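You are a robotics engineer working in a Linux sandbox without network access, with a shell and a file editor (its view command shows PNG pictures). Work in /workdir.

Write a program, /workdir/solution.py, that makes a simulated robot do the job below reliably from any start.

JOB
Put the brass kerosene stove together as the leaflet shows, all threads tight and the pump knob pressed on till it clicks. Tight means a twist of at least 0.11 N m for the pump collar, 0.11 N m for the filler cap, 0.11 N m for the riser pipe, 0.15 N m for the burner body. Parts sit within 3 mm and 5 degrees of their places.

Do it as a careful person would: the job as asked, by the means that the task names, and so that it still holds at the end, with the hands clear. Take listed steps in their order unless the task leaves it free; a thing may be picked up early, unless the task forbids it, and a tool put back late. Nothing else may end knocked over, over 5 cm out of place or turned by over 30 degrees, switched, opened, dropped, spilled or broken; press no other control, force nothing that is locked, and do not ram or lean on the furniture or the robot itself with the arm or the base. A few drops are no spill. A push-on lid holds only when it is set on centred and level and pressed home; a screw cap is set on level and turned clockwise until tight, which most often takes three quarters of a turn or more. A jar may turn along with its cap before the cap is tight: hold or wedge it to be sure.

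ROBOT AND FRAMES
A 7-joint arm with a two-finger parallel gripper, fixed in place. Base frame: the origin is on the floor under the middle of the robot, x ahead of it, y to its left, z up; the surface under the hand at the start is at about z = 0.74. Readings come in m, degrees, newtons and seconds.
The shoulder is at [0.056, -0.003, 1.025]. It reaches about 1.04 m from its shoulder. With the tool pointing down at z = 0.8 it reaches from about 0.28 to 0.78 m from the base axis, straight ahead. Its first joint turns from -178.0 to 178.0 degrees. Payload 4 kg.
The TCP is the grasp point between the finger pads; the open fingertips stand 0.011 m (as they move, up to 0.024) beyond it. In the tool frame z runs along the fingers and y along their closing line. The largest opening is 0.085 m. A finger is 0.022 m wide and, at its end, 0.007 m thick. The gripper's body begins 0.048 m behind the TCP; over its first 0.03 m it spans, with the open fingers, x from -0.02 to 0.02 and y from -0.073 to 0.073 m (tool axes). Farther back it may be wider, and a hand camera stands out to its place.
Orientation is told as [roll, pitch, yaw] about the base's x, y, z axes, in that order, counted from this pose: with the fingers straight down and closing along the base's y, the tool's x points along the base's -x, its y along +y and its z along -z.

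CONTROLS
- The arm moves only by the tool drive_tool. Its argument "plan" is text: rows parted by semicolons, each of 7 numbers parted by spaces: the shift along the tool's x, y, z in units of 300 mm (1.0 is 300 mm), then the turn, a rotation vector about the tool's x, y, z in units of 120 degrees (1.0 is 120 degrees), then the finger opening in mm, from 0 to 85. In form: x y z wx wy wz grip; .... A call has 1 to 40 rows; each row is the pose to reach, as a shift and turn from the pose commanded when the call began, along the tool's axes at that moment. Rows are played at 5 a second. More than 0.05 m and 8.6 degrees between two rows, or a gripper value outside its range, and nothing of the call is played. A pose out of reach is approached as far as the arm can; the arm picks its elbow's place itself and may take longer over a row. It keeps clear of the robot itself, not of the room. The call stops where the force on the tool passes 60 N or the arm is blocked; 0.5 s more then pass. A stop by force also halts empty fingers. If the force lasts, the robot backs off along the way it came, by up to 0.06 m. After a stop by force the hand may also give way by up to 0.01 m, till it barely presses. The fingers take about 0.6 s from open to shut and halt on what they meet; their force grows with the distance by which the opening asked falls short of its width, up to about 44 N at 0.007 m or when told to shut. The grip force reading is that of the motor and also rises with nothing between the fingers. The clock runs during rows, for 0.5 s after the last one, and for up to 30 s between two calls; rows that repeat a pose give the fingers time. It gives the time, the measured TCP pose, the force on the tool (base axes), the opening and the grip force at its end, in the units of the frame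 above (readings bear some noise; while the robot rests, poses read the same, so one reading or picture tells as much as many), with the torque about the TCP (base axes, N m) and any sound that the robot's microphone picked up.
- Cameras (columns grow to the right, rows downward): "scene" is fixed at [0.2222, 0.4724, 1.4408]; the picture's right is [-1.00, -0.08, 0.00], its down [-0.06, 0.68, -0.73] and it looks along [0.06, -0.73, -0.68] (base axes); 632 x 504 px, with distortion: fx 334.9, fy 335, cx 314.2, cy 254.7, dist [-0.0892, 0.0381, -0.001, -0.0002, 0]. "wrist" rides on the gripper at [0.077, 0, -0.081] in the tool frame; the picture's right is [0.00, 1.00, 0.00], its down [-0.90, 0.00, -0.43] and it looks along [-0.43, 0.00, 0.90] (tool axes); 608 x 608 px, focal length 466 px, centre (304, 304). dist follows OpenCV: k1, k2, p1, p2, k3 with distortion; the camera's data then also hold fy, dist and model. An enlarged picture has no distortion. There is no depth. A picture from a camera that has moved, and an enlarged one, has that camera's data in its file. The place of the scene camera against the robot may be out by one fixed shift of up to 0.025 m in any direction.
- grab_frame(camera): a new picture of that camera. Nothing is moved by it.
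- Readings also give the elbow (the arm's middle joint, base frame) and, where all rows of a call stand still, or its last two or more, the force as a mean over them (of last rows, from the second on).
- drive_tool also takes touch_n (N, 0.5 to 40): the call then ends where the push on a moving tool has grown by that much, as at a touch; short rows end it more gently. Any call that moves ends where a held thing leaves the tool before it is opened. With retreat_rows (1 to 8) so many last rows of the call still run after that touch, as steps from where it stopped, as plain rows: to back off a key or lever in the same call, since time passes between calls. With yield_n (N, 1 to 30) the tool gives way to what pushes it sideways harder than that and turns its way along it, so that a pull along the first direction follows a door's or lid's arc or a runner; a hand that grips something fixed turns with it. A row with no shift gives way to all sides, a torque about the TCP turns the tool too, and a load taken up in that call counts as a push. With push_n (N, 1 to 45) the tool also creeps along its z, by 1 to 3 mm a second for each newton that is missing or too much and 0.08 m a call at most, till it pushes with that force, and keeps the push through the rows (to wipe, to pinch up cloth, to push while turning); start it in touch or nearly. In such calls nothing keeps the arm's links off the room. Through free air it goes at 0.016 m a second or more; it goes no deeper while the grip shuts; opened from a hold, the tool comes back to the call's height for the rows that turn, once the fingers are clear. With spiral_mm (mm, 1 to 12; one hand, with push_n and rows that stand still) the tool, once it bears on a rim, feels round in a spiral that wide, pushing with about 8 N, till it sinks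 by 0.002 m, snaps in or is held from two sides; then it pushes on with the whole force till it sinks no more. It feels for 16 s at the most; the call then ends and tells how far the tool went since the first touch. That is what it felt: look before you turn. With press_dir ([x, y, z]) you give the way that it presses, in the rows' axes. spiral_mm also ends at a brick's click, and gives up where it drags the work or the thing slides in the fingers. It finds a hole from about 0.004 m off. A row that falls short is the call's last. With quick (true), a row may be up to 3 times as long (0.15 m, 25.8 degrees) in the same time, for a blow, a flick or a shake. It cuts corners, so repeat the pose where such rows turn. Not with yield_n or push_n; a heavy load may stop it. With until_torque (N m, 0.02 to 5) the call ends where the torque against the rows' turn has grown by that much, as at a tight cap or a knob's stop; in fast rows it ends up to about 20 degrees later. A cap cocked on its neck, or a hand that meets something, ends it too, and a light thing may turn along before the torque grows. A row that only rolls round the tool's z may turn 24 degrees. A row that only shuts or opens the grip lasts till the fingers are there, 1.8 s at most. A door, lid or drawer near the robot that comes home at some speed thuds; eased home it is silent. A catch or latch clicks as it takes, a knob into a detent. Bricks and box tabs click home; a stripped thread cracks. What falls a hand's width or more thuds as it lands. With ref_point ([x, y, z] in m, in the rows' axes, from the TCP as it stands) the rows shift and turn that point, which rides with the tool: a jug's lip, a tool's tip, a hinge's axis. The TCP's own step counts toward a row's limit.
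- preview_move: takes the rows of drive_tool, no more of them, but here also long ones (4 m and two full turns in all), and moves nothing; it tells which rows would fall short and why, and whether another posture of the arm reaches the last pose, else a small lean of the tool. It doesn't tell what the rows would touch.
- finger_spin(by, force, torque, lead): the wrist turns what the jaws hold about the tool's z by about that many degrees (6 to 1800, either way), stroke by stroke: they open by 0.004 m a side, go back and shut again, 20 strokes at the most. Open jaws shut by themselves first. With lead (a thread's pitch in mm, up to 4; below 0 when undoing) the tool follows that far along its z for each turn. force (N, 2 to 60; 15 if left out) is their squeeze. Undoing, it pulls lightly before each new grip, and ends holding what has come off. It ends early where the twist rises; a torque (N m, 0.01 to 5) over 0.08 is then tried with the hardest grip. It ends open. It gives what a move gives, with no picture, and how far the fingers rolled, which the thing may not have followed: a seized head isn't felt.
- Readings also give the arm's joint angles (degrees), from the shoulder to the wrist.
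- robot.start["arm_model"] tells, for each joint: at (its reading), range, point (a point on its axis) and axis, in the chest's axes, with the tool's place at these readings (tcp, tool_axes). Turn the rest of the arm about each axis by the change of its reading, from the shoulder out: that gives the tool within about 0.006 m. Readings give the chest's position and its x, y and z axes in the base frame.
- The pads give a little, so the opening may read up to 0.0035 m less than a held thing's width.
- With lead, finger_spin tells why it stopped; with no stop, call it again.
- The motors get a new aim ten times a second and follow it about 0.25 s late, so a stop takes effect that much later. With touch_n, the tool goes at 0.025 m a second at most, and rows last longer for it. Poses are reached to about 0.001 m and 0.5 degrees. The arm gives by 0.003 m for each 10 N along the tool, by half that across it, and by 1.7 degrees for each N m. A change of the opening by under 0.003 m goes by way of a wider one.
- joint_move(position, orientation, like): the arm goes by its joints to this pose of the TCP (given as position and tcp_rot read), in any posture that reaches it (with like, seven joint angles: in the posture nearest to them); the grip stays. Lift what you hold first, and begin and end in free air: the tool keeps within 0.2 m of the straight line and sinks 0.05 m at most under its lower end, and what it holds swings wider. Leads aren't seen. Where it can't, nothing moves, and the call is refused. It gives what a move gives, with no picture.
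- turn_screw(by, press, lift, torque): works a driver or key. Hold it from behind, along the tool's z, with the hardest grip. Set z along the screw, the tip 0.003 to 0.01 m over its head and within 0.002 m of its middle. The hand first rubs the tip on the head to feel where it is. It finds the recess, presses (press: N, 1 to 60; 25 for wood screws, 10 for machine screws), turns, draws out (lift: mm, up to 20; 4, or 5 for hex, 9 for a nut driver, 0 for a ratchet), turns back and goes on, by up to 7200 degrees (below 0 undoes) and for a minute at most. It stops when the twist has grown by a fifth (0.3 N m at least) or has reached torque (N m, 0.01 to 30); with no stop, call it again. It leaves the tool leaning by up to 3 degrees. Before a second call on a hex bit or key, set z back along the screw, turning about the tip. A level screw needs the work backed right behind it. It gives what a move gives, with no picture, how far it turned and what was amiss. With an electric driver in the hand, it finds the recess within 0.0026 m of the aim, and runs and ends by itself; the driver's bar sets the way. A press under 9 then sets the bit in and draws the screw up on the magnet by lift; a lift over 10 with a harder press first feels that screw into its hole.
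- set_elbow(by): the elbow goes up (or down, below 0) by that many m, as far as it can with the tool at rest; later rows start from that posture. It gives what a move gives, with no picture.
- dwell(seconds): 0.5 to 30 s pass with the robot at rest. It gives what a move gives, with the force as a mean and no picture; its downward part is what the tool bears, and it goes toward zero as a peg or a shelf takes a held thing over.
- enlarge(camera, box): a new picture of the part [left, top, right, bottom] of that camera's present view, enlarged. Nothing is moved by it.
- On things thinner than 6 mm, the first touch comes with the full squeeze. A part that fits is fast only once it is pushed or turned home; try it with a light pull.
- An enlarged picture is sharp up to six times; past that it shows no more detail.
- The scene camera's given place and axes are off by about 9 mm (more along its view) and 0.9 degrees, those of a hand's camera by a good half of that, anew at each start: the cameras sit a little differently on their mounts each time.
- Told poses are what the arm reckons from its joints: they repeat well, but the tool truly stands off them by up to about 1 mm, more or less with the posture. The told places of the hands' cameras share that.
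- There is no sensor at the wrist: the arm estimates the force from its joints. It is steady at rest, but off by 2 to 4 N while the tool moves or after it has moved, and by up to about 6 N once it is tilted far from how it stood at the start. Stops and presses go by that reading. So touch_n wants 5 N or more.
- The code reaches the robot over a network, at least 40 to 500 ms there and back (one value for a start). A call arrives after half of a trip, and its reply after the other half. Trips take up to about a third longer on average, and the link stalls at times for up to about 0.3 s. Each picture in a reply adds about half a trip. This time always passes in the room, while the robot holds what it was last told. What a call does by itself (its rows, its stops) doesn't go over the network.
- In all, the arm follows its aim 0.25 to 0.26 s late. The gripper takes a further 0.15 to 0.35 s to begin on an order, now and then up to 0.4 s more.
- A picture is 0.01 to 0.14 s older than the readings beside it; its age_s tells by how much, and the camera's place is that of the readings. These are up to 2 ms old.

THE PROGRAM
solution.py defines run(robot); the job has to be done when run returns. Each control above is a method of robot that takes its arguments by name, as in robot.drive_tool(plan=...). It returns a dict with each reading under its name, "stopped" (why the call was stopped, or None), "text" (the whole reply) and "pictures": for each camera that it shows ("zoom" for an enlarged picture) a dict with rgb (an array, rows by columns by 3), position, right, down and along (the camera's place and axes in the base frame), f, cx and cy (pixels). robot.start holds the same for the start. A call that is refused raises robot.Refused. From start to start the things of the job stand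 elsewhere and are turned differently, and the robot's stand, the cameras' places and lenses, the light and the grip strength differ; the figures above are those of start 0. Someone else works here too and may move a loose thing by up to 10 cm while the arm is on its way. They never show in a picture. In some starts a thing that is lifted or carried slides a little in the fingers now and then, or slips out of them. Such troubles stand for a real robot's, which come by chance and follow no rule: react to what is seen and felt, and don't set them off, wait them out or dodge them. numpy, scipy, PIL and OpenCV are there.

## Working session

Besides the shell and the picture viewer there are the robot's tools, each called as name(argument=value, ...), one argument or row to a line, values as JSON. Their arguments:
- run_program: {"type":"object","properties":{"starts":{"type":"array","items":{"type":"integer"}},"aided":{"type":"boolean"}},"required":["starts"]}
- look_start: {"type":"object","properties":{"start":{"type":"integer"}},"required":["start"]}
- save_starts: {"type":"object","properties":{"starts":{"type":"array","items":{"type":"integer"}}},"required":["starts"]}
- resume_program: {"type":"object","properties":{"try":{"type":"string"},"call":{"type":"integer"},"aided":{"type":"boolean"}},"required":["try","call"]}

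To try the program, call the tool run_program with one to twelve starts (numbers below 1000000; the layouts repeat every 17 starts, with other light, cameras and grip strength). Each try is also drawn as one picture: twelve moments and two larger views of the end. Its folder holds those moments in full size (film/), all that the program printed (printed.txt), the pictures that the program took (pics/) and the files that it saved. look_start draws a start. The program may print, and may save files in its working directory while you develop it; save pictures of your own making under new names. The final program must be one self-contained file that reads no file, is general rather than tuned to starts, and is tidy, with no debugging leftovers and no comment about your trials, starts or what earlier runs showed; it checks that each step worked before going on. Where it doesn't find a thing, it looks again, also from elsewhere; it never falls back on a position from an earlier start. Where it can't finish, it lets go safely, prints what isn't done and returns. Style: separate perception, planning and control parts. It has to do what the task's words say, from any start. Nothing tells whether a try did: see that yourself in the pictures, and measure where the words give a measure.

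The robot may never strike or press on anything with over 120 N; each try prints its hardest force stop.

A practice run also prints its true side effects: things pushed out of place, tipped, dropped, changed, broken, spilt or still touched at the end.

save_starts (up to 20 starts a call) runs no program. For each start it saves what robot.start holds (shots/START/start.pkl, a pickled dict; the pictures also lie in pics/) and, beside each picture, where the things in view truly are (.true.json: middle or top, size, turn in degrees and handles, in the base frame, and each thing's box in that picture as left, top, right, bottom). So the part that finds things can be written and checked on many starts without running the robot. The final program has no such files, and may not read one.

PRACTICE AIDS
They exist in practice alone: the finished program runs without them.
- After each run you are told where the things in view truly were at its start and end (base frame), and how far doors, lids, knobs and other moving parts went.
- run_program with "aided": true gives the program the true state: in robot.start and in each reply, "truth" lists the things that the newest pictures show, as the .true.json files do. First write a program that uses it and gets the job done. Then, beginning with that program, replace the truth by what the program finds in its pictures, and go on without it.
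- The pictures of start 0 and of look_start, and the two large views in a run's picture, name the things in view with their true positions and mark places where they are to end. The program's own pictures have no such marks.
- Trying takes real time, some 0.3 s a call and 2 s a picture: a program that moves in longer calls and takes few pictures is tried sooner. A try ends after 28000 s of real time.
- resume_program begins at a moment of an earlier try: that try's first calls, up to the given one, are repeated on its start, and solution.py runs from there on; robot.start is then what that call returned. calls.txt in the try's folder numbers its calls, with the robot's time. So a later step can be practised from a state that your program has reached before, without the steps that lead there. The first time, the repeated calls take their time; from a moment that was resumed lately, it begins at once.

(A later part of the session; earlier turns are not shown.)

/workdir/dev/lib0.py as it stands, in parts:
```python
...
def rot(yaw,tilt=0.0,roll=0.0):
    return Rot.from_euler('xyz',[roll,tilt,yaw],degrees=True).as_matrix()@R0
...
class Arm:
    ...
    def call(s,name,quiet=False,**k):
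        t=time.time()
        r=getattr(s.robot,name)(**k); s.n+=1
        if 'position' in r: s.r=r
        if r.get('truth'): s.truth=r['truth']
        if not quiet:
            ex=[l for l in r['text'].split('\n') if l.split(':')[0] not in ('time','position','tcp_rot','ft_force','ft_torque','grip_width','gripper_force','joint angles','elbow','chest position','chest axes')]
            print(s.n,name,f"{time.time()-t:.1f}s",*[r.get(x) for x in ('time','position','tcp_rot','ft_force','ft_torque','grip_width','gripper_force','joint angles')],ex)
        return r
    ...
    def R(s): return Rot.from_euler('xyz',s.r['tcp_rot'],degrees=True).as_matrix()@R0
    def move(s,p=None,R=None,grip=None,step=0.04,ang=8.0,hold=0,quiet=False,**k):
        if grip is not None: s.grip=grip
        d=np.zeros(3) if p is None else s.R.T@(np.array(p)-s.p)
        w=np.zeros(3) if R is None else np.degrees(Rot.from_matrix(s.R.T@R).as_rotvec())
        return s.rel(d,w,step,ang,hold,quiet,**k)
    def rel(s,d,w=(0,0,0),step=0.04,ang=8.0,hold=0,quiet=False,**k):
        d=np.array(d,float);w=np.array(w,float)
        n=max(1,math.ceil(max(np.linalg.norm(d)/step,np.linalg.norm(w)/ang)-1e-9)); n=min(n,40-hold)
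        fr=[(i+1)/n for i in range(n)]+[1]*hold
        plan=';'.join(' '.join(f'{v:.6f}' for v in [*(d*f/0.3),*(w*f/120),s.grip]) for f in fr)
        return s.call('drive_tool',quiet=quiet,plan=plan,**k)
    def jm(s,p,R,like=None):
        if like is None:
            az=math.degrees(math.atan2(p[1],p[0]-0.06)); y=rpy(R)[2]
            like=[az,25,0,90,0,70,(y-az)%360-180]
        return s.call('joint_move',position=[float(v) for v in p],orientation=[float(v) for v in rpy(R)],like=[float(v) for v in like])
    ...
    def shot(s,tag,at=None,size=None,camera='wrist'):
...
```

run_program(
  starts=[9],
  aided=true,
)

```text
start 9: the program ran to its end; ended at 103 s after 71 calls; force stops 0; side effects: none; picture: runs/005_start9/film.png
truly, at the start (base frame, m): stove tank middle [0.33, -0.191, 0.803], turned 93.0 degrees; pump rod middle [0.399, 0.025, 0.79], turned -87.0 degrees; spirit cup middle [0.364, -0.363, 0.747], turned 2.0 degrees; burner thimble middle [0.511, -0.177, 0.748], turned 44.0 degrees; flame cap middle [0.488, 0.134, 0.752], turned -135.0 degrees; wind shield middle [0.255, 0.079, 0.765], turned 165.0 degrees; stove leg middle [0.397, 0.07, 0.835], turned -87.0 degrees; stove leg middle [0.395, 0.115, 0.835], turned -87.0 degrees; stove leg middle [0.393, 0.16, 0.835], turned -87.0 degrees; pan ring middle [0.575, -0.493, 0.75], turned -143.0 degrees; filler cap middle [0.289, -0.572, 0.75], turned -106.0 degrees; riser pipe middle [0.4, -0.02, 0.809], turned -87.0 degrees; pump collar middle [0.291, -0.379, 0.748], turned 13.0 degrees; burner body middle [0.226, -0.412, 0.761], turned 167.0 degrees; pump knob middle [0.355, -0.502, 0.753], turned 132.0 degrees; leaflet middle [0.668, -0.024, 0.873], turned -94.0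 degrees
truly, at the end (base frame, m): stove tank middle [0.33, -0.191, 0.803], turned 93.0 degrees; pump rod middle [0.399, 0.025, 0.79], turned -87.0 degrees; spirit cup middle [0.364, -0.363, 0.747], turned 2.0 degrees; burner thimble middle [0.511, -0.177, 0.748], turned 44.0 degrees; flame cap middle [0.488, 0.134, 0.752], turned -135.0 degrees; wind shield middle [0.255, 0.079, 0.765], turned 165.0 degrees; stove leg middle [0.397, 0.07, 0.835], turned -87.0 degrees; stove leg middle [0.395, 0.115, 0.835], turned -87.0 degrees; stove leg middle [0.393, 0.16, 0.835], turned -87.0 degrees; pan ring middle [0.575, -0.493, 0.75], turned -143.0 degrees; filler cap middle [0.289, -0.572, 0.75], turned -106.0 degrees; riser pipe middle [0.4, -0.02, 0.809], turned -87.0 degrees; pump collar middle [0.291, -0.379, 0.748], turned 13.0 degrees; burner body middle [0.226, -0.412, 0.761], turned 167.0 degrees; pump knob middle [0.355, -0.502, 0.753], turned 132.0 degrees; peg block middle [0.397, 0.07, 0.764], turned 93.0 degrees
[0.1, 0.0, -158.1] [-2.5, -2.9, 0.3] [0.4, -0.36, -0.03] 0.0852 0.1 [1.5, 8.5, -22.7, 142.1, 6.6, 30.2, -7.7] ["joints allow a turn about the tool's z of: [180.0, -290.0]"]
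58 shot wind shield
59 drive_tool 0.6s 90.0 [0.2556, 0.0781, 1.0001] [-0.3, 0.4, -157.6] [-2.0, -1.2, -3.7] [0.26, -0.25, -0.05] 0.0852 0.0 [-3.3, -11.0, -19.5, 124.3, -4.4, 65.8, 8.4] ["joints allow a turn about the tool's z of: [120.0, -180.0]"]
60 drive_tool 0.9s 92.4 [0.3991, -0.0195, 0.9994] [0.1, -0.4, 176.6] [-2.9, -0.6, -0.2] [0.21, -0.43, 0.04] 0.0852 0.1 [-11.8, 8.2, -9.5, 106.9, 1.6, 65.5, -1.7] ["joints allow a turn about the tool's z of: [180.0, -180.0]"]
61 drive_tool 1.1s 94.4 [0.4009, -0.0211, 0.9497] [-0.2, 0.1, 176.6] [-1.6, -0.5, -2.2] [0.06, -0.25, 0.1] 0.0852 0.1 [-11.7, 11.6, -9.2, 113.1, 2.0, 55.3, -1.9] ["joints allow a turn about the tool's z of: [180.0, -250.0]"]
62 shot riser pipe
63 drive_tool 0.7s 95.7 [0.3997, -0.0199, 1.0009] [0.1, 0.0, 176.6] [-2.8, -1.2, -2.1] [0.28, -0.44, -0.07] 0.0852 0.1 [-11.6, 7.8, -9.2, 107.0, 1.5, 65.3, -1.6] ["joints allow a turn about the tool's z of: [170.0, -180.0]"]
64 drive_tool 0.6s 96.8 [0.3993, 0.0256, 0.9991] [0.2, -0.1, -175.7] [-1.0, -3.8, 0.1] [0.66, -0.11, 0.0] 0.0852 0.1 [-6.9, 8.2, -12.7, 107.0, 2.2, 65.1, -2.3] ["joints allow a turn about the tool's z of: [170.0, -250.0]"]
65 drive_tool 0.5s 98.1 [0.3989, 0.0245, 0.9505] [-0.1, 0.1, -175.8] [-3.1, -1.0, -1.2] [0.28, -0.43, 0.09] 0.0852 0.1 [-6.7, 11.5, -12.4, 113.2, 2.9, 55.5, -2.9] ["joints allow a turn about the tool's z of: [180.0, -250.0]"]
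66 shot pump rod
67 drive_tool 0.5s 99.4 [0.3988, 0.0254, 0.9998] [-0.1, 0.3, -175.8] [-1.8, -1.8, -3.0] [0.41, -0.29, 0.05] 0.0852 0.1 [-7.0, 7.8, -12.4, 107.3, 1.7, 64.8, -1.8] ["joints allow a turn about the tool's z of: [170.0, -180.0]"]
68 drive_tool 0.5s 100.4 [0.3974, 0.0701, 0.9999] [0.1, -0.3, -168.3] [-3.3, -0.6, -1.4] [0.19, -0.54, 0.09] 0.0852 0.0 [-2.1, 9.1, -15.9, 106.0, 2.8, 65.7, -3.1] ["joints allow a turn about the tool's z of: [170.0, -250.0]"]
69 drive_tool 0.4s 101.5 [0.3969, 0.07, 0.9703] [0.0, -0.3, -168.5] [-3.9, -1.1, -2.3] [0.26, -0.58, 0.14] 0.0852 0.0 [-1.9, 11.0, -15.7, 109.7, 3.4, 60.0, -3.7] ["joints allow a turn about the tool's z of: [180.0, -250.0]"]
70 shot stove leg
71 drive_tool 0.5s 102.7 [0.397, 0.0693, 0.9996] [-0.1, 0.3, -168.0] [-2.5, -1.0, -2.2] [0.14, -0.36, 0.01] 0.0852 0.0 [-2.4, 8.6, -15.7, 106.6, 2.4, 64.9, -2.1] ["joints allow a turn about the tool's z of: [170.0, -250.0]"]
```

```bash
cd /workdir; cut -c1-220 runs/005_start9/printed.txt | head -50; ls runs/005_start9 runs/005_start9/pics | head -30
cat > dev/mont.py <<'E'
import sys,numpy as np,cv2,os
def mont(files,cols,size,out='view/a.png',gain=1.0):
    ims=[]
    for f in files:
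        a=cv2.imread(f) if isinstance(f,str) else f
        h,w=a.shape[:2]; s=size/max(h,w); a=cv2.resize(a,(int(w*s),int(h*s)),interpolation=cv2.INTER_AREA if s<1 else cv2.INTER_CUBIC)
        if gain!=1: a=(255*(a/255.)**(1/gain)).astype(np.uint8)
        if isinstance(f,str): cv2.putText(a,os.path.basename(f)[:-4],(4,16),0,0.5,(0,255,0),1)
        ims.append(a)
    H=max(a.shape[0] for a in ims)
    ims=[np.pad(a,((0,H-a.shape[0]),(0,size-a.shape[1]),(0,0))) for a in ims]
    while len(ims)%cols: ims.append(np.zeros_like(ims[0]))
    cv2.imwrite(out,np.vstack([np.hstack(ims[i:i+cols]) for i in range(0,len(ims),cols)]))
if __name__=='__main__': mont(sys.argv[3:],int(sys.argv[1]),int(sys.argv[2]),gain=float(os.environ.get('G',1)))
E
python3 dev/mont.py 4 450 $(ls runs/005_start9/pics/*zoom.png | tail -12)
```

```text
/workdir/runs/005_start9 True
1 joint_move 3.6s 8.7 [0.3299, -0.1909, 1.0998] [0.2, 0.1, 150.1] [-2.2, -1.5, -0.8] [0.35, -0.22, 0.12] 0.0852 0.0 [-52.4, 3.1, -18.1, 93.7, 1.2, 83.4, 4.3] []
2 shot tank_hi
3 drive_tool 0.7s 10.6 [0.3301, -0.1898, 0.9705] [0.0, -0.2, 150.1] [-2.6, -1.5, -1.6] [0.25, -0.44, 0.07] 0.0852 0.1 [-50.2, 9.3, -17.1, 112.0, 3.2, 59.5, 1.8] ["joints allow a turn about the tool's z of: [180.0, -250.0
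4 shot tank150
5 drive_tool 1.2s 14.2 [0.3298, -0.1917, 0.9698] [0.2, 0.3, -120.1] [-2.0, -1.2, -4.1] [0.18, -0.24, 0.02] 0.0852 0.1 [-62.0, 10.4, -30.3, 111.9, 5.8, 59.1, 89.1] ["joints allow a turn about the tool's z of: [270.0, -160
6 shot tank240
7 drive_tool 0.9s 17.1 [0.3301, -0.1911, 0.9698] [0.1, -0.1, -50.1] [-3.6, -0.5, -1.9] [0.1, -0.55, 0.05] 0.0852 0.0 [-72.4, 12.4, -43.6, 111.6, 9.8, 59.7, 154.4] ["joints allow a turn about the tool's z of: [340.0, -90.
8 shot tank310
9 drive_tool 1.1s 20.0 [0.3304, -0.1908, 0.9697] [-0.5, -0.1, -120.1] [-3.0, -1.4, -0.1] [0.33, -0.47, 0.04] 0.0852 0.0 [-61.1, 10.8, -30.1, 111.4, 6.4, 59.8, 88.1] ["joints allow a turn about the tool's z of: [270.0, -1
10 shot tank240
11 drive_tool 1.2s 23.5 [0.3301, -0.1912, 0.9705] [0.0, 0.2, 150.1] [-1.6, -1.2, -1.3] [0.2, -0.28, 0.07] 0.0852 0.1 [-49.5, 8.9, -15.9, 112.2, 2.8, 59.0, 2.5] ["joints allow a turn about the tool's z of: [180.0, -250.0]
12 shot tank150
13 drive_tool 1.1s 27.0 [0.3297, -0.191, 0.9704] [0.0, -0.1, 60.0] [-2.6, -1.6, -1.7] [0.34, -0.33, 0.07] 0.0852 0.0 [-42.1, 8.6, -7.4, 112.3, 1.1, 59.2, -85.7] ["joints allow a turn about the tool's z of: [90.0, -340.0]
14 shot tank60
15 drive_tool 0.9s 29.9 [0.3301, -0.1913, 0.9694] [-0.1, -0.2, -9.8] [-2.9, -2.3, -1.8] [0.47, -0.28, 0.16] 0.0852 0.1 [-33.8, 8.2, 2.0, 112.9, -0.3, 58.7, -153.9] ["joints allow a turn about the tool's z of: [20.0, -360
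16 shot tank-10
17 drive_tool 0.9s 32.8 [0.3306, -0.1909, 0.9702] [0.0, 0.1, 59.7] [-3.4, -0.3, 0.5] [0.17, -0.43, 0.12] 0.0852 0.1 [-42.8, 8.7, -8.5, 112.3, 1.6, 59.1, -86.7] ["joints allow a turn about the tool's z of: [90.0, -340.0]"
18 shot tank60
19 drive_tool 0.5s 34.5 [0.3289, -0.1906, 0.9702] [0.0, 0.1, 90.1] [-3.6, -0.6, -2.1] [0.17, -0.61, 0.2] 0.0852 0.0 [-45.2, 8.6, -11.0, 112.4, 2.0, 59.1, -56.7] ["joints allow a turn about the tool's z of: [120.0, -310.0
20 drive_tool 0.6s 36.4 [0.3303, -0.2943, 0.9502] [0.1, -35.3, 90.0] [-1.3, 0.9, 0.3] [0.04, -0.16, -0.08] 0.0852 0.0 [-65.4, 40.0, -8.9, 78.2, -12.6, 92.5, -30.1] ["joints allow a turn about the tool's z of: [180.0, -27
21 shot tankside
22 shot tanksidez
23 drive_tool 0.6s 38.7 [0.3301, -0.1911, 0.9995] [0.3, 0.2, 119.8] [-2.2, -1.4, -1.7] [0.21, -0.24, 0.11] 0.0852 0.1 [-50.1, 7.0, -16.6, 108.5, 2.6, 64.7, -27.8] ["joints allow a turn about the tool's z of: [150.0, -210
24 drive_tool 0.8s 40.3 [0.3643, -0.3637, 0.9996] [-0.2, -0.5, 130.1] [-2.8, -0.6, -2.6] [0.12, -0.32, 0.07] 0.0852 0.1 [-59.2, 25.9, -13.6, 82.6, 5.9, 72.8, -4.8] ["joints allow a turn about the tool's z of: [230.0, -23
25 drive_tool 0.5s 42.0 [0.3642, -0.363, 0.8594] [0.1, 0.4, 130.0] [-2.0, -1.1, -3.3] [0.16, -0.31, 0.1] 0.0852 0.0 [-58.3, 34.6, -12.5, 96.7, 9.4, 49.3, -8.1] ["joints allow a turn about the tool's z of: [230.0, -230.0]
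26 shot spirit cup
27 drive_tool 0.6s 43.7 [0.3644, -0.3631, 1.0007] [0.0, 0.3, 130.1] [-3.1, -1.4, -2.0] [0.31, -0.38, 0.05] 0.0852 0.0 [-58.7, 25.1, -13.0, 83.5, 5.7, 71.8, -4.8] ["joints allow a turn about the tool's z of: [230.0, -230.
28 drive_tool 0.4s 44.7 [0.2906, -0.3785, 0.9999] [-0.2, -0.2, 121.3] [-2.1, -0.9, -1.4] [0.21, -0.35, 0.04] 0.0852 0.0 [-65.6, 21.3, -9.4, 89.2, 3.4, 70.0, -3.0] ["joints allow a turn about the tool's z of: [230.0, -230
29 drive_tool 0.8s 46.4 [0.2909, -0.3789, 0.8596] [0.1, -0.2, 121.4] [-1.2, -0.5, -1.5] [0.14, -0.05, 0.13] 0.0852 0.1 [-64.9, 31.5, -8.9, 102.3, 6.5, 46.9, -5.8] ["joints allow a turn about the tool's z of: [230.0, -230
30 shot pump collar
31 drive_tool 0.6s 48.1 [0.2906, -0.3788, 1.0005] [0.1, 0.0, 121.4] [-1.6, -1.3, -1.9] [0.34, -0.21, 0.07] 0.0852 0.1 [-66.6, 21.2, -11.1, 89.3, 4.3, 69.9, -3.9] ["joints allow a turn about the tool's z of: [230.0, -230.
32 drive_tool 0.4s 49.2 [0.2259, -0.4124, 1.0003] [0.0, 0.0, 111.8] [-1.2, -0.7, -1.2] [0.21, -0.12, 0.02] 0.0852 0.0 [-73.0, 21.1, -6.7, 89.1, 2.6, 70.0, -2.4] ["joints allow a turn about the tool's z of: [230.0, -230.0
33 drive_tool 0.6s 50.8 [0.2264, -0.4118, 0.8591] [0.1, -0.1, 111.9] [-2.1, -1.1, -1.5] [0.21, -0.29, 0.13] 0.0852 0.0 [-72.6, 31.4, -6.5, 102.4, 4.8, 46.7, -4.5] ["joints allow a turn about the tool's z of: [230.0, -230
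34 shot burner body
35 drive_tool 0.5s 52.5 [0.2253, -0.412, 1.0007] [-0.4, 0.4, 111.9] [-3.0, -0.9, -2.7] [0.22, -0.48, 0.07] 0.0852 0.0 [-73.1, 20.7, -6.3, 89.7, 2.0, 69.3, -1.6] ["joints allow a turn about the tool's z of: [230.0, -230.0
36 drive_tool 0.5s 54.0 [0.3559, -0.5019, 0.9981] [0.1, -0.5, 120.5] [-3.6, -1.5, -2.0] [0.27, -0.49, 0.08] 0.0852 0.1 [-63.4, 40.9, -8.6, 56.1, 5.7, 83.8, -3.3] ["joints allow a turn about the tool's z of: [190.0, -200.
37 drive_tool 0.6s 55.6 [0.3543, -0.5022, 0.8604] [0.1, 0.1, 120.4] [-2.0, -0.3, -2.6] [0.05, -0.23, 0.1] 0.0852 0.0 [-63.4, 46.5, -7.1, 71.4, 5.9, 62.4, -3.9] ["joints allow a turn about the tool's z of: [210.0, -210.0]
38 shot pump knob
39 drive_tool 0.6s 57.3 [0.3547, -0.5019, 1.0007] [0.0, 0.2, 120.4] [-2.7, -0.9, -1.1] [0.19, -0.28, 0.1] 0.0852 0.1 [-63.4, 40.1, -8.2, 57.0, 5.4, 83.0, -3.1] ["joints allow a turn about the tool's z of: [190.0, -200.0]
40 drive_tool 0.8s 58.6 [0.2889, -0.5718, 1.0] [-0.1, 0.1, 112.0] [-2.7, -0.9, -1.8] [0.22, -0.36, 0.01] 0.0852 0.1 [-70.3, 46.0, -5.3, 45.7, 3.8, 88.4, -1.6] ["joints allow a turn about the tool's z of: [190.0, -190.0]"
41 drive_tool 0.6s 60.2 [0.2898, -0.5719, 0.86] [0.1, -0.2, 111.9] [-2.1, -2.4, -0.8] [0.36, -0.27, 0.06] 0.0852 0.0 [-70.9, 51.3, -6.0, 61.2, 5.2, 67.9, -3.0] ["joints allow a turn about the tool's z of: [200.0, -200.0]
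42 shot filler cap
43 drive_tool 0.7s 62.7 [0.2878, -0.5726, 0.9983] [0.2, -0.1, 111.4] [-2.4, -1.0, -2.6] [0.23, -0.35, 0.13] 0.0852 0.0 [-70.2, 46.1, -5.2, 45.7, 3.9, 88.4, -2.1] ["joints allow a turn about the tool's z of: [190.0, -190.
44 drive_tool 1.5s 65.9 [0.5104, -0.5088, 1.0014] [-0.1, 0.4, 131.1] [-2.0, -1.7, -1.7] [0.29, -0.28, 0.14] 0.0852 0.1 [-48.7, 66.3, -5.4, 2.1, 5.2, 111.1, -0.5] ['out of reach, approached as far as the arm can: row 7 (r
45 drive_tool 1.2s 68.8 [0.5595, -0.4949, 0.9376] [0.2, 0.5, 134.7] [-3.0, 2.0, -2.1] [-0.19, -0.42, -0.02] 0.0852 0.0 [-44.7, 71.6, 2.6, 1.8, -2.4, 106.2, -0.4] ['out of reach, approached as far as the arm can: row 3 (r
46 shot pan ring
47 drive_tool 0.5s 70.3 [0.5598, -0.4944, 0.9429] [0.1, 0.8, 135.1] [-3.6, -0.6, -1.8] [0.18, -0.5, 0.01] 0.0852 0.1 [-44.7, 70.9, 2.6, 2.3, -2.5, 106.0, -0.1] ['out of reach, approached as far as the arm can: row 1 (row
48 drive_tool 1.3s 74.1 [0.5116, -0.1776, 1.0006] [-0.3, 0.0, 158.3] [-3.1, -0.3, -2.5] [0.15, -0.51, 0.03] 0.0852 0.1 [-24.8, 26.3, -4.7, 80.9, 1.9, 72.9, -1.7] ["joints allow a turn about the tool's z of: [230.0, -220.
49 drive_tool 1.2s 75.9 [0.5104, -0.1767, 0.8601] [0.1, 0.0, 158.8] [-2.8, -1.8, -1.2] [0.38, -0.42, 0.09] 0.0852 0.1 [-24.0, 35.1, -3.7, 94.4, 2.9, 50.5, -2.2] ["joints allow a turn about the tool's z of: [230.0, -230.0
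runs/005_start9:
calls.txt
film
film.png
pics
printed.txt
shots.pkl
solution.py

runs/005_start9/pics:
000_scene.json
000_scene.png
000_wrist.json
000_wrist.png
003_wrist.json
003_wrist.png
005_wrist.json
005_wrist.png
008_wrist.json
008_wrist.png
010_wrist.json
010_wrist.png
013_wrist.json
013_wrist.png
015_wrist.json
015_wrist.png
018_wrist.json
018_wrist.png
020_wrist.json
020_wrist.png
```

View /workdir/view/a.png

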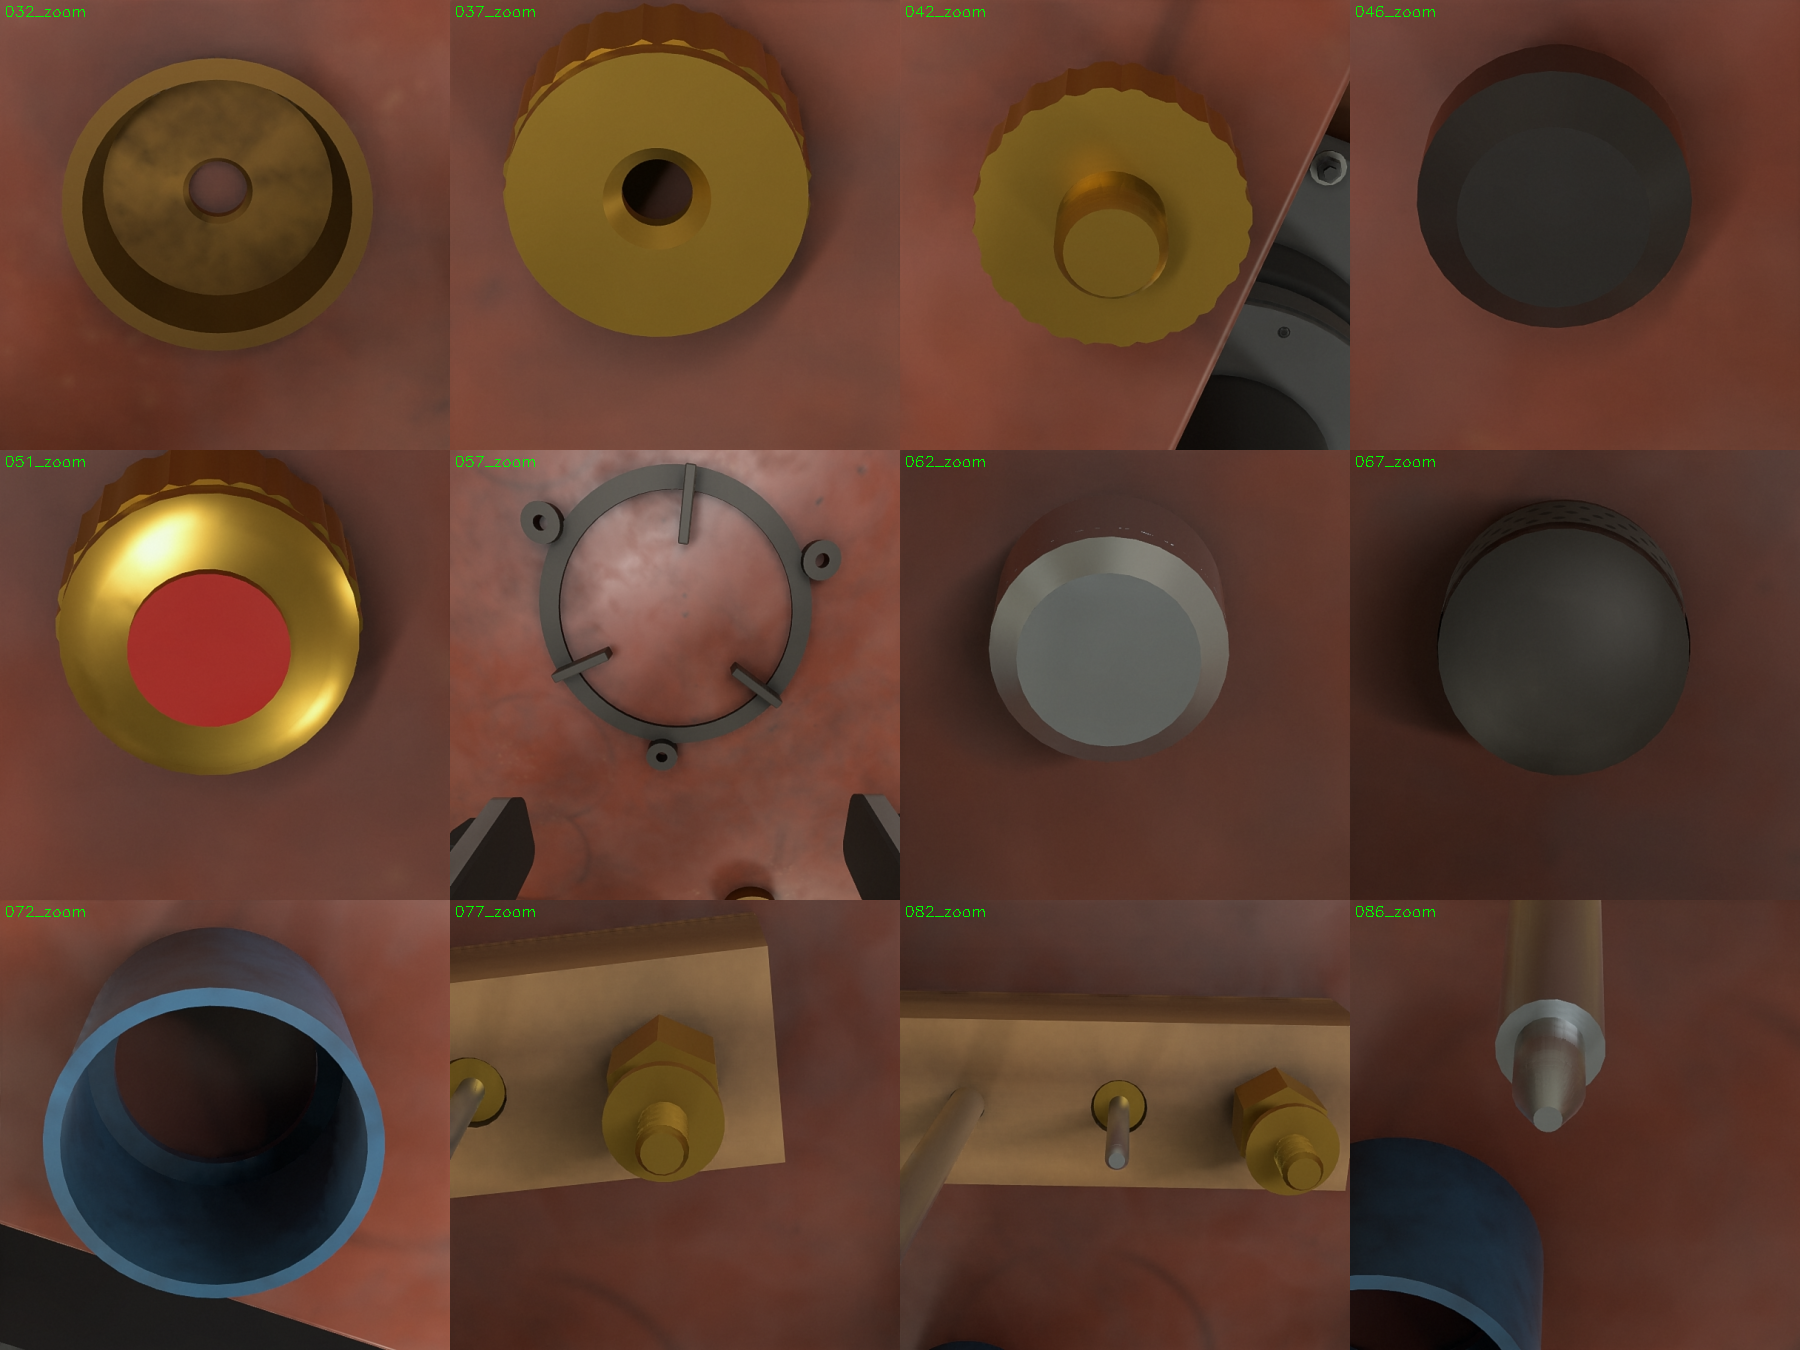

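```bash
cd /workdir; python3 dev/mont.py 3 608 runs/005_start9/pics/{003,005,008,018}_wrist.png $(ls runs/005_start9/pics/*wrist.png | tail -1) $(ls runs/005_start9/pics/*zoom.png | head -1)
```

```text
(no output)
```

View /workdir/view/a.png

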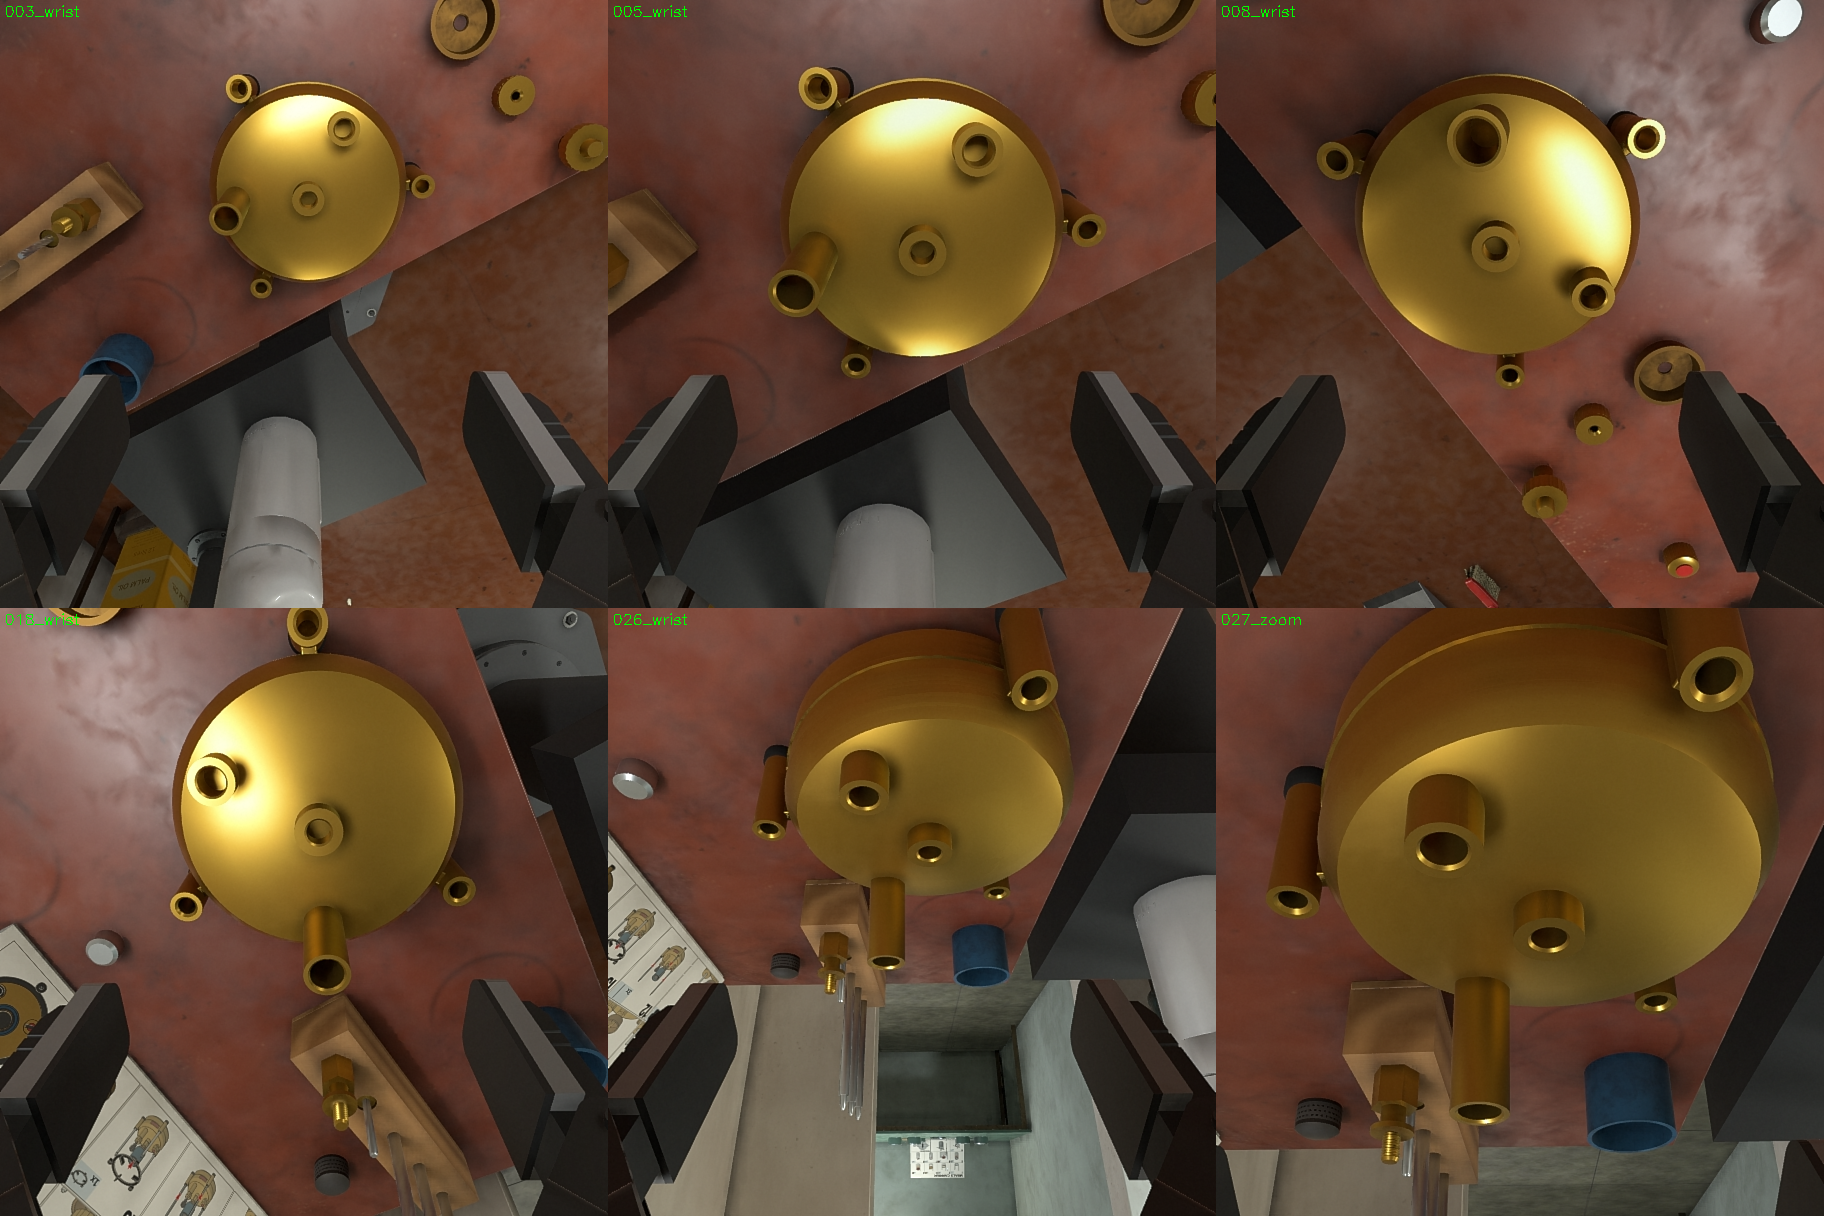

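View /workdir/runs/005_start9/film.png

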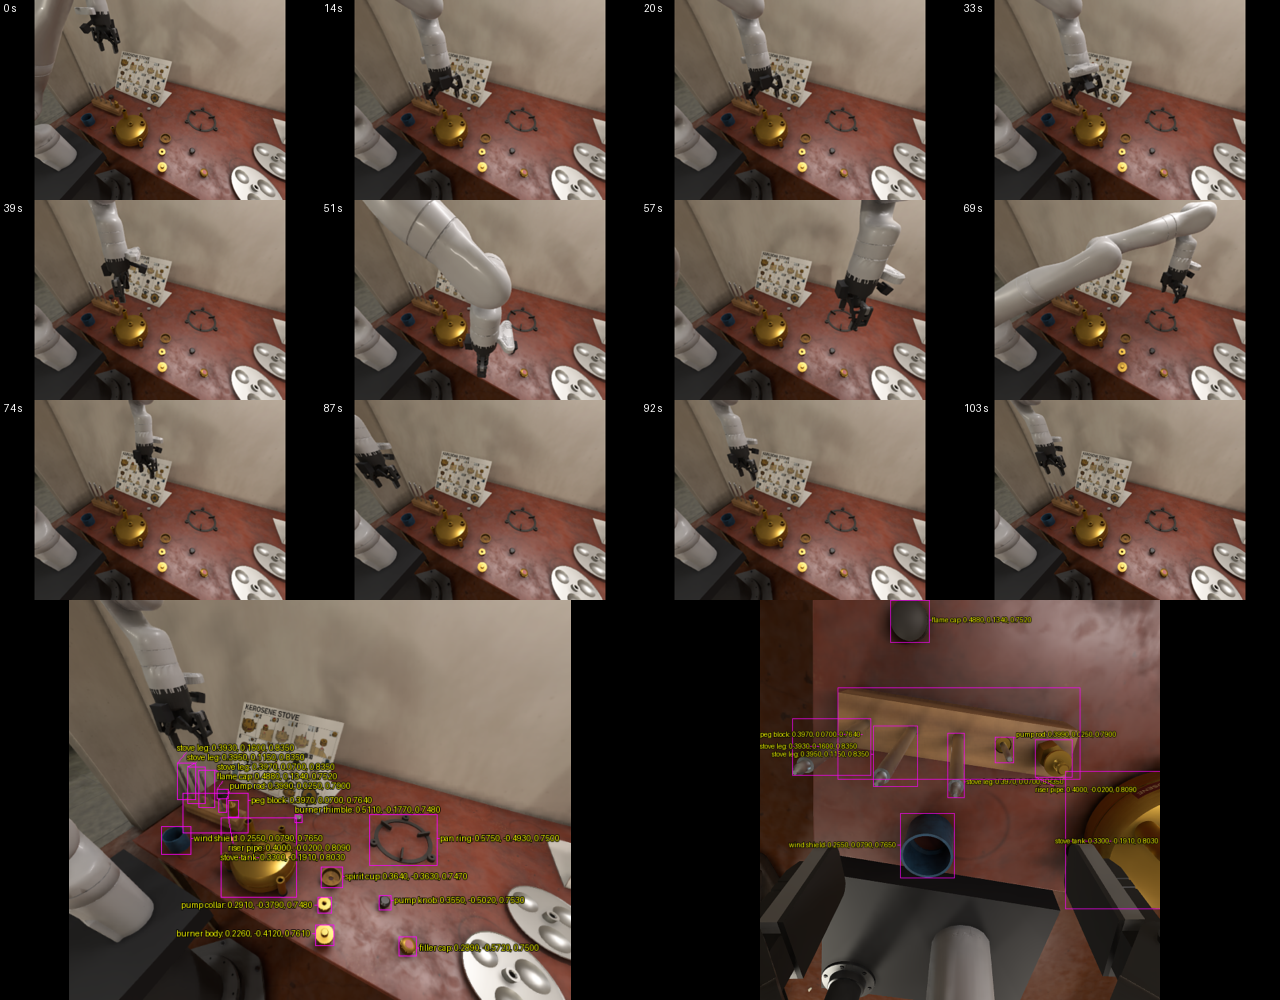

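```bash
cd /workdir; cat > dev/g0.py <<'E'
import numpy as np, json, cv2, glob, pickle
from scipy.spatial.transform import Rotation as Rot
from scipy.optimize import least_squares
from scipy import ndimage as ndi
def load(f):
    d=json.load(open(f.replace('.png','.json'))); d['rgb']=cv2.imread(f)[:,:,::-1].copy(); d['file']=f
    for k in ('position','right','down','along'): d[k]=np.array(d[k])
    return d
def pose(P,cal):
    A=Rot.from_matrix(np.array([P['right'],P['down'],P['along']]).T).as_matrix()
    return P['position']+A@cal[:3], A@Rot.from_rotvec(cal[3:6]).as_matrix()
def proj(P,cal,X):
    c,A=pose(P,cal); q=(X-c)@A
    return q[...,:2]/q[...,2:]*P['f']*(1+(cal[6] if len(cal)>6 else 0))+[P['cx']-.5,P['cy']-.5]
def back(P,cal,u,z):
    c,A=pose(P,cal); u=np.array(u,float); d=np.concatenate([(u-[P['cx']-.5,P['cy']-.5])/P['f'],np.ones(u.shape[:-1]+(1,))],-1)@A.T
    return c+d*((z-c[2])/d[...,2:])
def circ(c,r,n=48,a0=0):
    a=np.arange(n)*2*np.pi/n+a0
    return np.array(c)+r*np.stack([np.cos(a),np.sin(a),0*a],1), np.stack([-np.sin(a),np.cos(a),0*a],1)
def edges(P,u,n,rng):
    if 'fl' not in P: P['fl']=cv2.GaussianBlur(np.log(P['rgb'].astype(np.float32)+12),(0,0),0.8)
    s=np.arange(-rng-1,rng+1.01,0.5)
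    pts=(u[:,None]+n[:,None]*s[None,:,None]).astype(np.float32)
    v=cv2.remap(P['fl'],pts[...,0],pts[...,1],cv2.INTER_CUBIC,borderMode=cv2.BORDER_REPLICATE)
    g=np.linalg.norm(v[:,2:]-v[:,:-2],axis=2); s=s[1:-1]
    pk=(g[:,1:-1]>g[:,:-2])&(g[:,1:-1]>=g[:,2:])
    sc=np.where(pk,np.sqrt(g[:,1:-1])*np.exp(-(s[1:-1]/rng)**2),0); k=sc.argmax(1)+1; i=np.arange(len(u))
    a,b,c=g[i,k-1],g[i,k],g[i,k+1]
    off=s[k]+0.25*(a-c)/np.minimum(a-2*b+c,-1e-9)
    ok=(sc.max(1)>0)&(b>0.04)&(u.min(1)>4)&(u.max(1)<603)
    return u+n*np.clip(off,-rng,rng)[:,None],ok
E
cat > dev/g1.py <<'E'
from g0 import *
D='runs/005_start9/pics/'
obs={'003':[(226,217),(343,128),(308,199),(239,88),(422,185),(260,288)],
'005':[(187,292),(368,150),(314,252),(210,89),(479,230),(247,365)],
'008':[(261,139),(377,296),(279,248),(430,138),(294,375),(119,160)],
'018':[(327,365),(210,170),(319,223),(186,297),(307,16),(458,283)],
'026':[(280,354),(256,187),(321,244),(161,221),(426,81),(388,284)]}
Ps={k:load(D+k+'_wrist.png') for k in obs}
X0=back(Ps['005'],np.zeros(6),obs['005'],0.82)
def res(x): return np.concatenate([(proj(Ps[k],x[:6],x[6:].reshape(6,3))-obs[k]).ravel() for k in obs])
s=least_squares(res,np.r_[np.zeros(6),X0.ravel()]); print(s.x[:6],np.abs(s.fun).max())
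X=s.x[6:].reshape(6,3); print(X); d=X-X[2]; print(np.hypot(d[:,0],d[:,1]),np.degrees(np.arctan2(d[:,1],d[:,0])))
# edge refinement
Ps=[load(f) for f in sorted(glob.glob(D+'0[012]?_wrist.png'))[1:]]+[load(D+'027_zoom.png')]
x=np.r_[s.x[:6],0,X.ravel(),X[2,:2],0.795, .011,.011,.012,.009,.009,.009,.074, .008,.006,.006,.0055,.0055,.0055]
def model(x):
    C=x[7:28].reshape(7,3); r=x[28:]
    L=[circ(C[i],r[i],120 if i==6 else 40) for i in range(7)]
    return np.vstack([l[0] for l in L]),np.vstack([l[1] for l in L])
x=x[:35]
for rng in (4,3,2,2,1.5,1.5):
    O=[]
    for P in Ps:
        M,T=model(x); u=proj(P,x[:7],M); t=proj(P,x[:7],M+T*1e-4)-u; t/=np.linalg.norm(t,axis=1)[:,None]; n=t[:,::-1]*[1,-1]
        e,ok=edges(P,u,n,rng); O.append((e,n,ok))
    def res(x):
        M,_=model(x); return np.concatenate([(((proj(P,x[:7],M)-e)*n).sum(1))[ok] for P,(e,n,ok) in zip(Ps,O)])
    s=least_squares(res,x,loss='cauchy',f_scale=0.5,x_scale=1e-3); x=s.x; print(np.median(np.abs(s.fun)),len(s.fun))
np.set_printoptions(precision=5,suppress=True)
print(x[:7]); X=x[7:28].reshape(7,3); print(X,x[28:]); d=X-X[2]; print(np.hypot(d[:,0],d[:,1]),np.degrees(np.arctan2(d[:,1],d[:,0])))
M,_=model(x)
for P,(e,n,ok) in zip(Ps,O):
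    s=least_squares(lambda d:(((proj(P,x[:7],M+d*1e-3)-e)*n).sum(1))[ok],np.zeros(3),loss='cauchy',f_scale=0.3); print(P['file'][-14:],s.x,np.median(np.abs(s.fun)))
np.save('dev/cal9.npy',x[:7])
E
PYTHONPATH=dev python3 dev/g1.py
```

```text
Traceback (most recent call last):
  File "/workdir/dev/g1.py", line 1, in <module>
    from g0 import *
  File "/workdir/dev/g0.py", line 1, in <module>
    import numpy as np, json, cv2, glob, pickle
ModuleNotFoundError: No module named 'cv2'
```

```bash
cd /workdir; python3 dev/g1.py
```

```text
[ 0.00493298  0.00611275  0.00314451  0.0047542  -0.01869415  0.03680509] 2.017458526374554
[[ 0.3451148  -0.14149628  0.86405236]
 [ 0.34778405 -0.24099037  0.82442286]
 [ 0.31775345 -0.19172937  0.82138124]
 [ 0.41052298 -0.18953575  0.79908177]
 [ 0.27340289 -0.27303     0.79944802]
 [ 0.26956564 -0.11236976  0.80041759]]
[0.05720146 0.05769301 0.         0.09279547 0.09261083 0.09284403] [  61.42341051  -58.63258263    0.            1.35455999 -118.61304286
  121.26646852]
0.2967611289322411 3379
0.24545090415863396 3803
0.23846302779595785 3784
0.23849502075625603 3784
0.24053213427860395 3768
0.24025475257434442 3770
[ 0.00273  0.0053   0.00043  0.00165 -0.00492  0.00831 -0.00382]
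[[ 0.34384 -0.1404   0.86529]
 [ 0.34947 -0.24094  0.82602]
 [ 0.31758 -0.19222  0.822  ]
 [ 0.41179 -0.18696  0.79996]
 [ 0.27501 -0.27642  0.79992]
 [ 0.26594 -0.11327  0.7999 ]
 [ 0.31763 -0.19226  0.80413]] [0.0116  0.01163 0.01258 0.00966 0.00957 0.00961 0.07428]
[0.0581  0.05823 0.      0.09436 0.09434 0.09435 0.00006] [  63.13019  -56.79377    0.         3.19649 -116.82191  123.18987
  -38.83012]
/003_wrist.png [ 0.02281  0.07152 -0.09293] 0.09091664856697072
/005_wrist.png [-0.11926 -0.08001 -0.11584] 0.12782597854272418
/008_wrist.png [ 0.01424  0.1803  -0.07598] 0.10731465606715723
/010_wrist.png [-0.03741 -0.24915 -0.27238] 0.15133818816344036
/013_wrist.png [ 0.20738 -0.11982 -0.14559] 0.12121472798149505
/015_wrist.png [0.09497 0.24705 0.03372] 0.13589863745468944
/018_wrist.png [0.24284 0.0214  0.16901] 0.11979544301220357
/020_wrist.png [ 0.00382 -0.04468 -0.03912] 0.11825330380040897
/023_wrist.png [-0.0412  -0.09157  0.11484] 0.11937975042179677
/026_wrist.png [-0.24557  0.03457 -0.07794] 0.18288846883754814
s/027_zoom.png [-0.25791  0.02833  0.01912] 0.19094258935680766
```

```bash
cd /workdir; cat > dev/e2.py <<'E'
def run(robot):
    a=Arm(robot); a.scene=robot.start['pictures']['scene']; S=a.scene
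    T={}
    for t in a.truth: T.setdefault(t['name'],t)
    a.jm([0.46,-0.33,1.05],rot(140))
    for w in (85,70,55,30,5):
        a.move([0.46,-0.33,0.77],rot(140),grip=w,hold=3)
        a.rel([0,0,0.025],step=0.001,touch_n=6)
        a.call('dwell',seconds=0.5)
    a.move([0.46,-0.33,1.0],rot(140))
    G={'spirit cup':(0.764,70),'pump collar':(0.767,50),'burner body':(0.783,55),'pump knob':(0.776,45),'filler cap':(0.767,50),'burner thimble':(0.767,45),'flame cap':(0.772,55),'wind shield':(0.79,80),'riser pipe':(0.816,45),'pump rod':(0.84,30),'stove leg':(0.905,30)}
    for n,(z,w) in G.items():
        c=np.array(T[n]['centre']); sz=max(T[n]['size'])*1.4+0.012
        yaw=math.degrees(math.atan2(c[1],c[0]-0.06))+180
        if n in('riser pipe','pump rod','stove leg','flame cap'): yaw=183
        if n=='wind shield': yaw=10
        print('==',n)
        a.move([c[0],c[1],1.03],rot(yaw),grip=w,quiet=True)
        a.move([c[0],c[1],z+0.03],rot(yaw),hold=1,quiet=True)
        a.move([c[0],c[1],z],rot(yaw),step=0.01,hold=1)
        a.move(grip=0)
        a.move([c[0],c[1],z+0.06],rot(yaw),step=0.015,quiet=True)
        a.move([c[0],c[1],1.12],rot(yaw))
        off=z-c[2]
        a.shot(n+' hand',a.p+a.R[:,2]*min(off,0.03),0.08)
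        d=S['along']*np.cos(.3)-S['down']*np.sin(.3); dn=np.cross(d,S['right']); q=S['position']+0.27*d
        for ang in (0,-40):
            zt=dn*np.cos(np.radians(ang))+d*np.sin(np.radians(ang))
            if ang: zt=S['right']*np.cos(np.radians(ang))+d*np.sin(np.radians(ang))
            yt=np.cross(zt,d); yt/=np.linalg.norm(yt); R=Rot.from_matrix(np.array([np.cross(yt,zt),yt,zt]).T).as_matrix()
            if not ang: a.move([0.35,-0.3,1.15],rot(160),quiet=True)
            a.move(q-R[:,2]*off,R)
            a.shot(n+str(ang),a.p+a.R[:,2]*off,sz,'scene')
            if n=='stove leg' and not ang: a.shot(n+'tip',a.p+a.R[:,2]*0.15,0.05,'scene')
        a.move([0.35,-0.3,1.15],rot(160),quiet=True)
        a.move([c[0],c[1],1.12],rot(yaw),quiet=True)
        a.move([c[0],c[1],z+0.06],rot(yaw),quiet=True)
        a.move([c[0],c[1],z],rot(yaw),step=0.005,touch_n=10)
        a.move(grip=w,quiet=True)
        a.move([c[0],c[1],1.03],rot(yaw),quiet=True)
    q=S['position']+0.45*d
    for yaw in (116,206,296):
        a.move([q[0],q[1],1.05],rot(yaw),grip=85); a.shot('hand',a.p-a.R[:,2]*0.09,0.3,'scene')
E
cat dev/lib0.py dev/e2.py > solution.py
```

```text
(no output)
```

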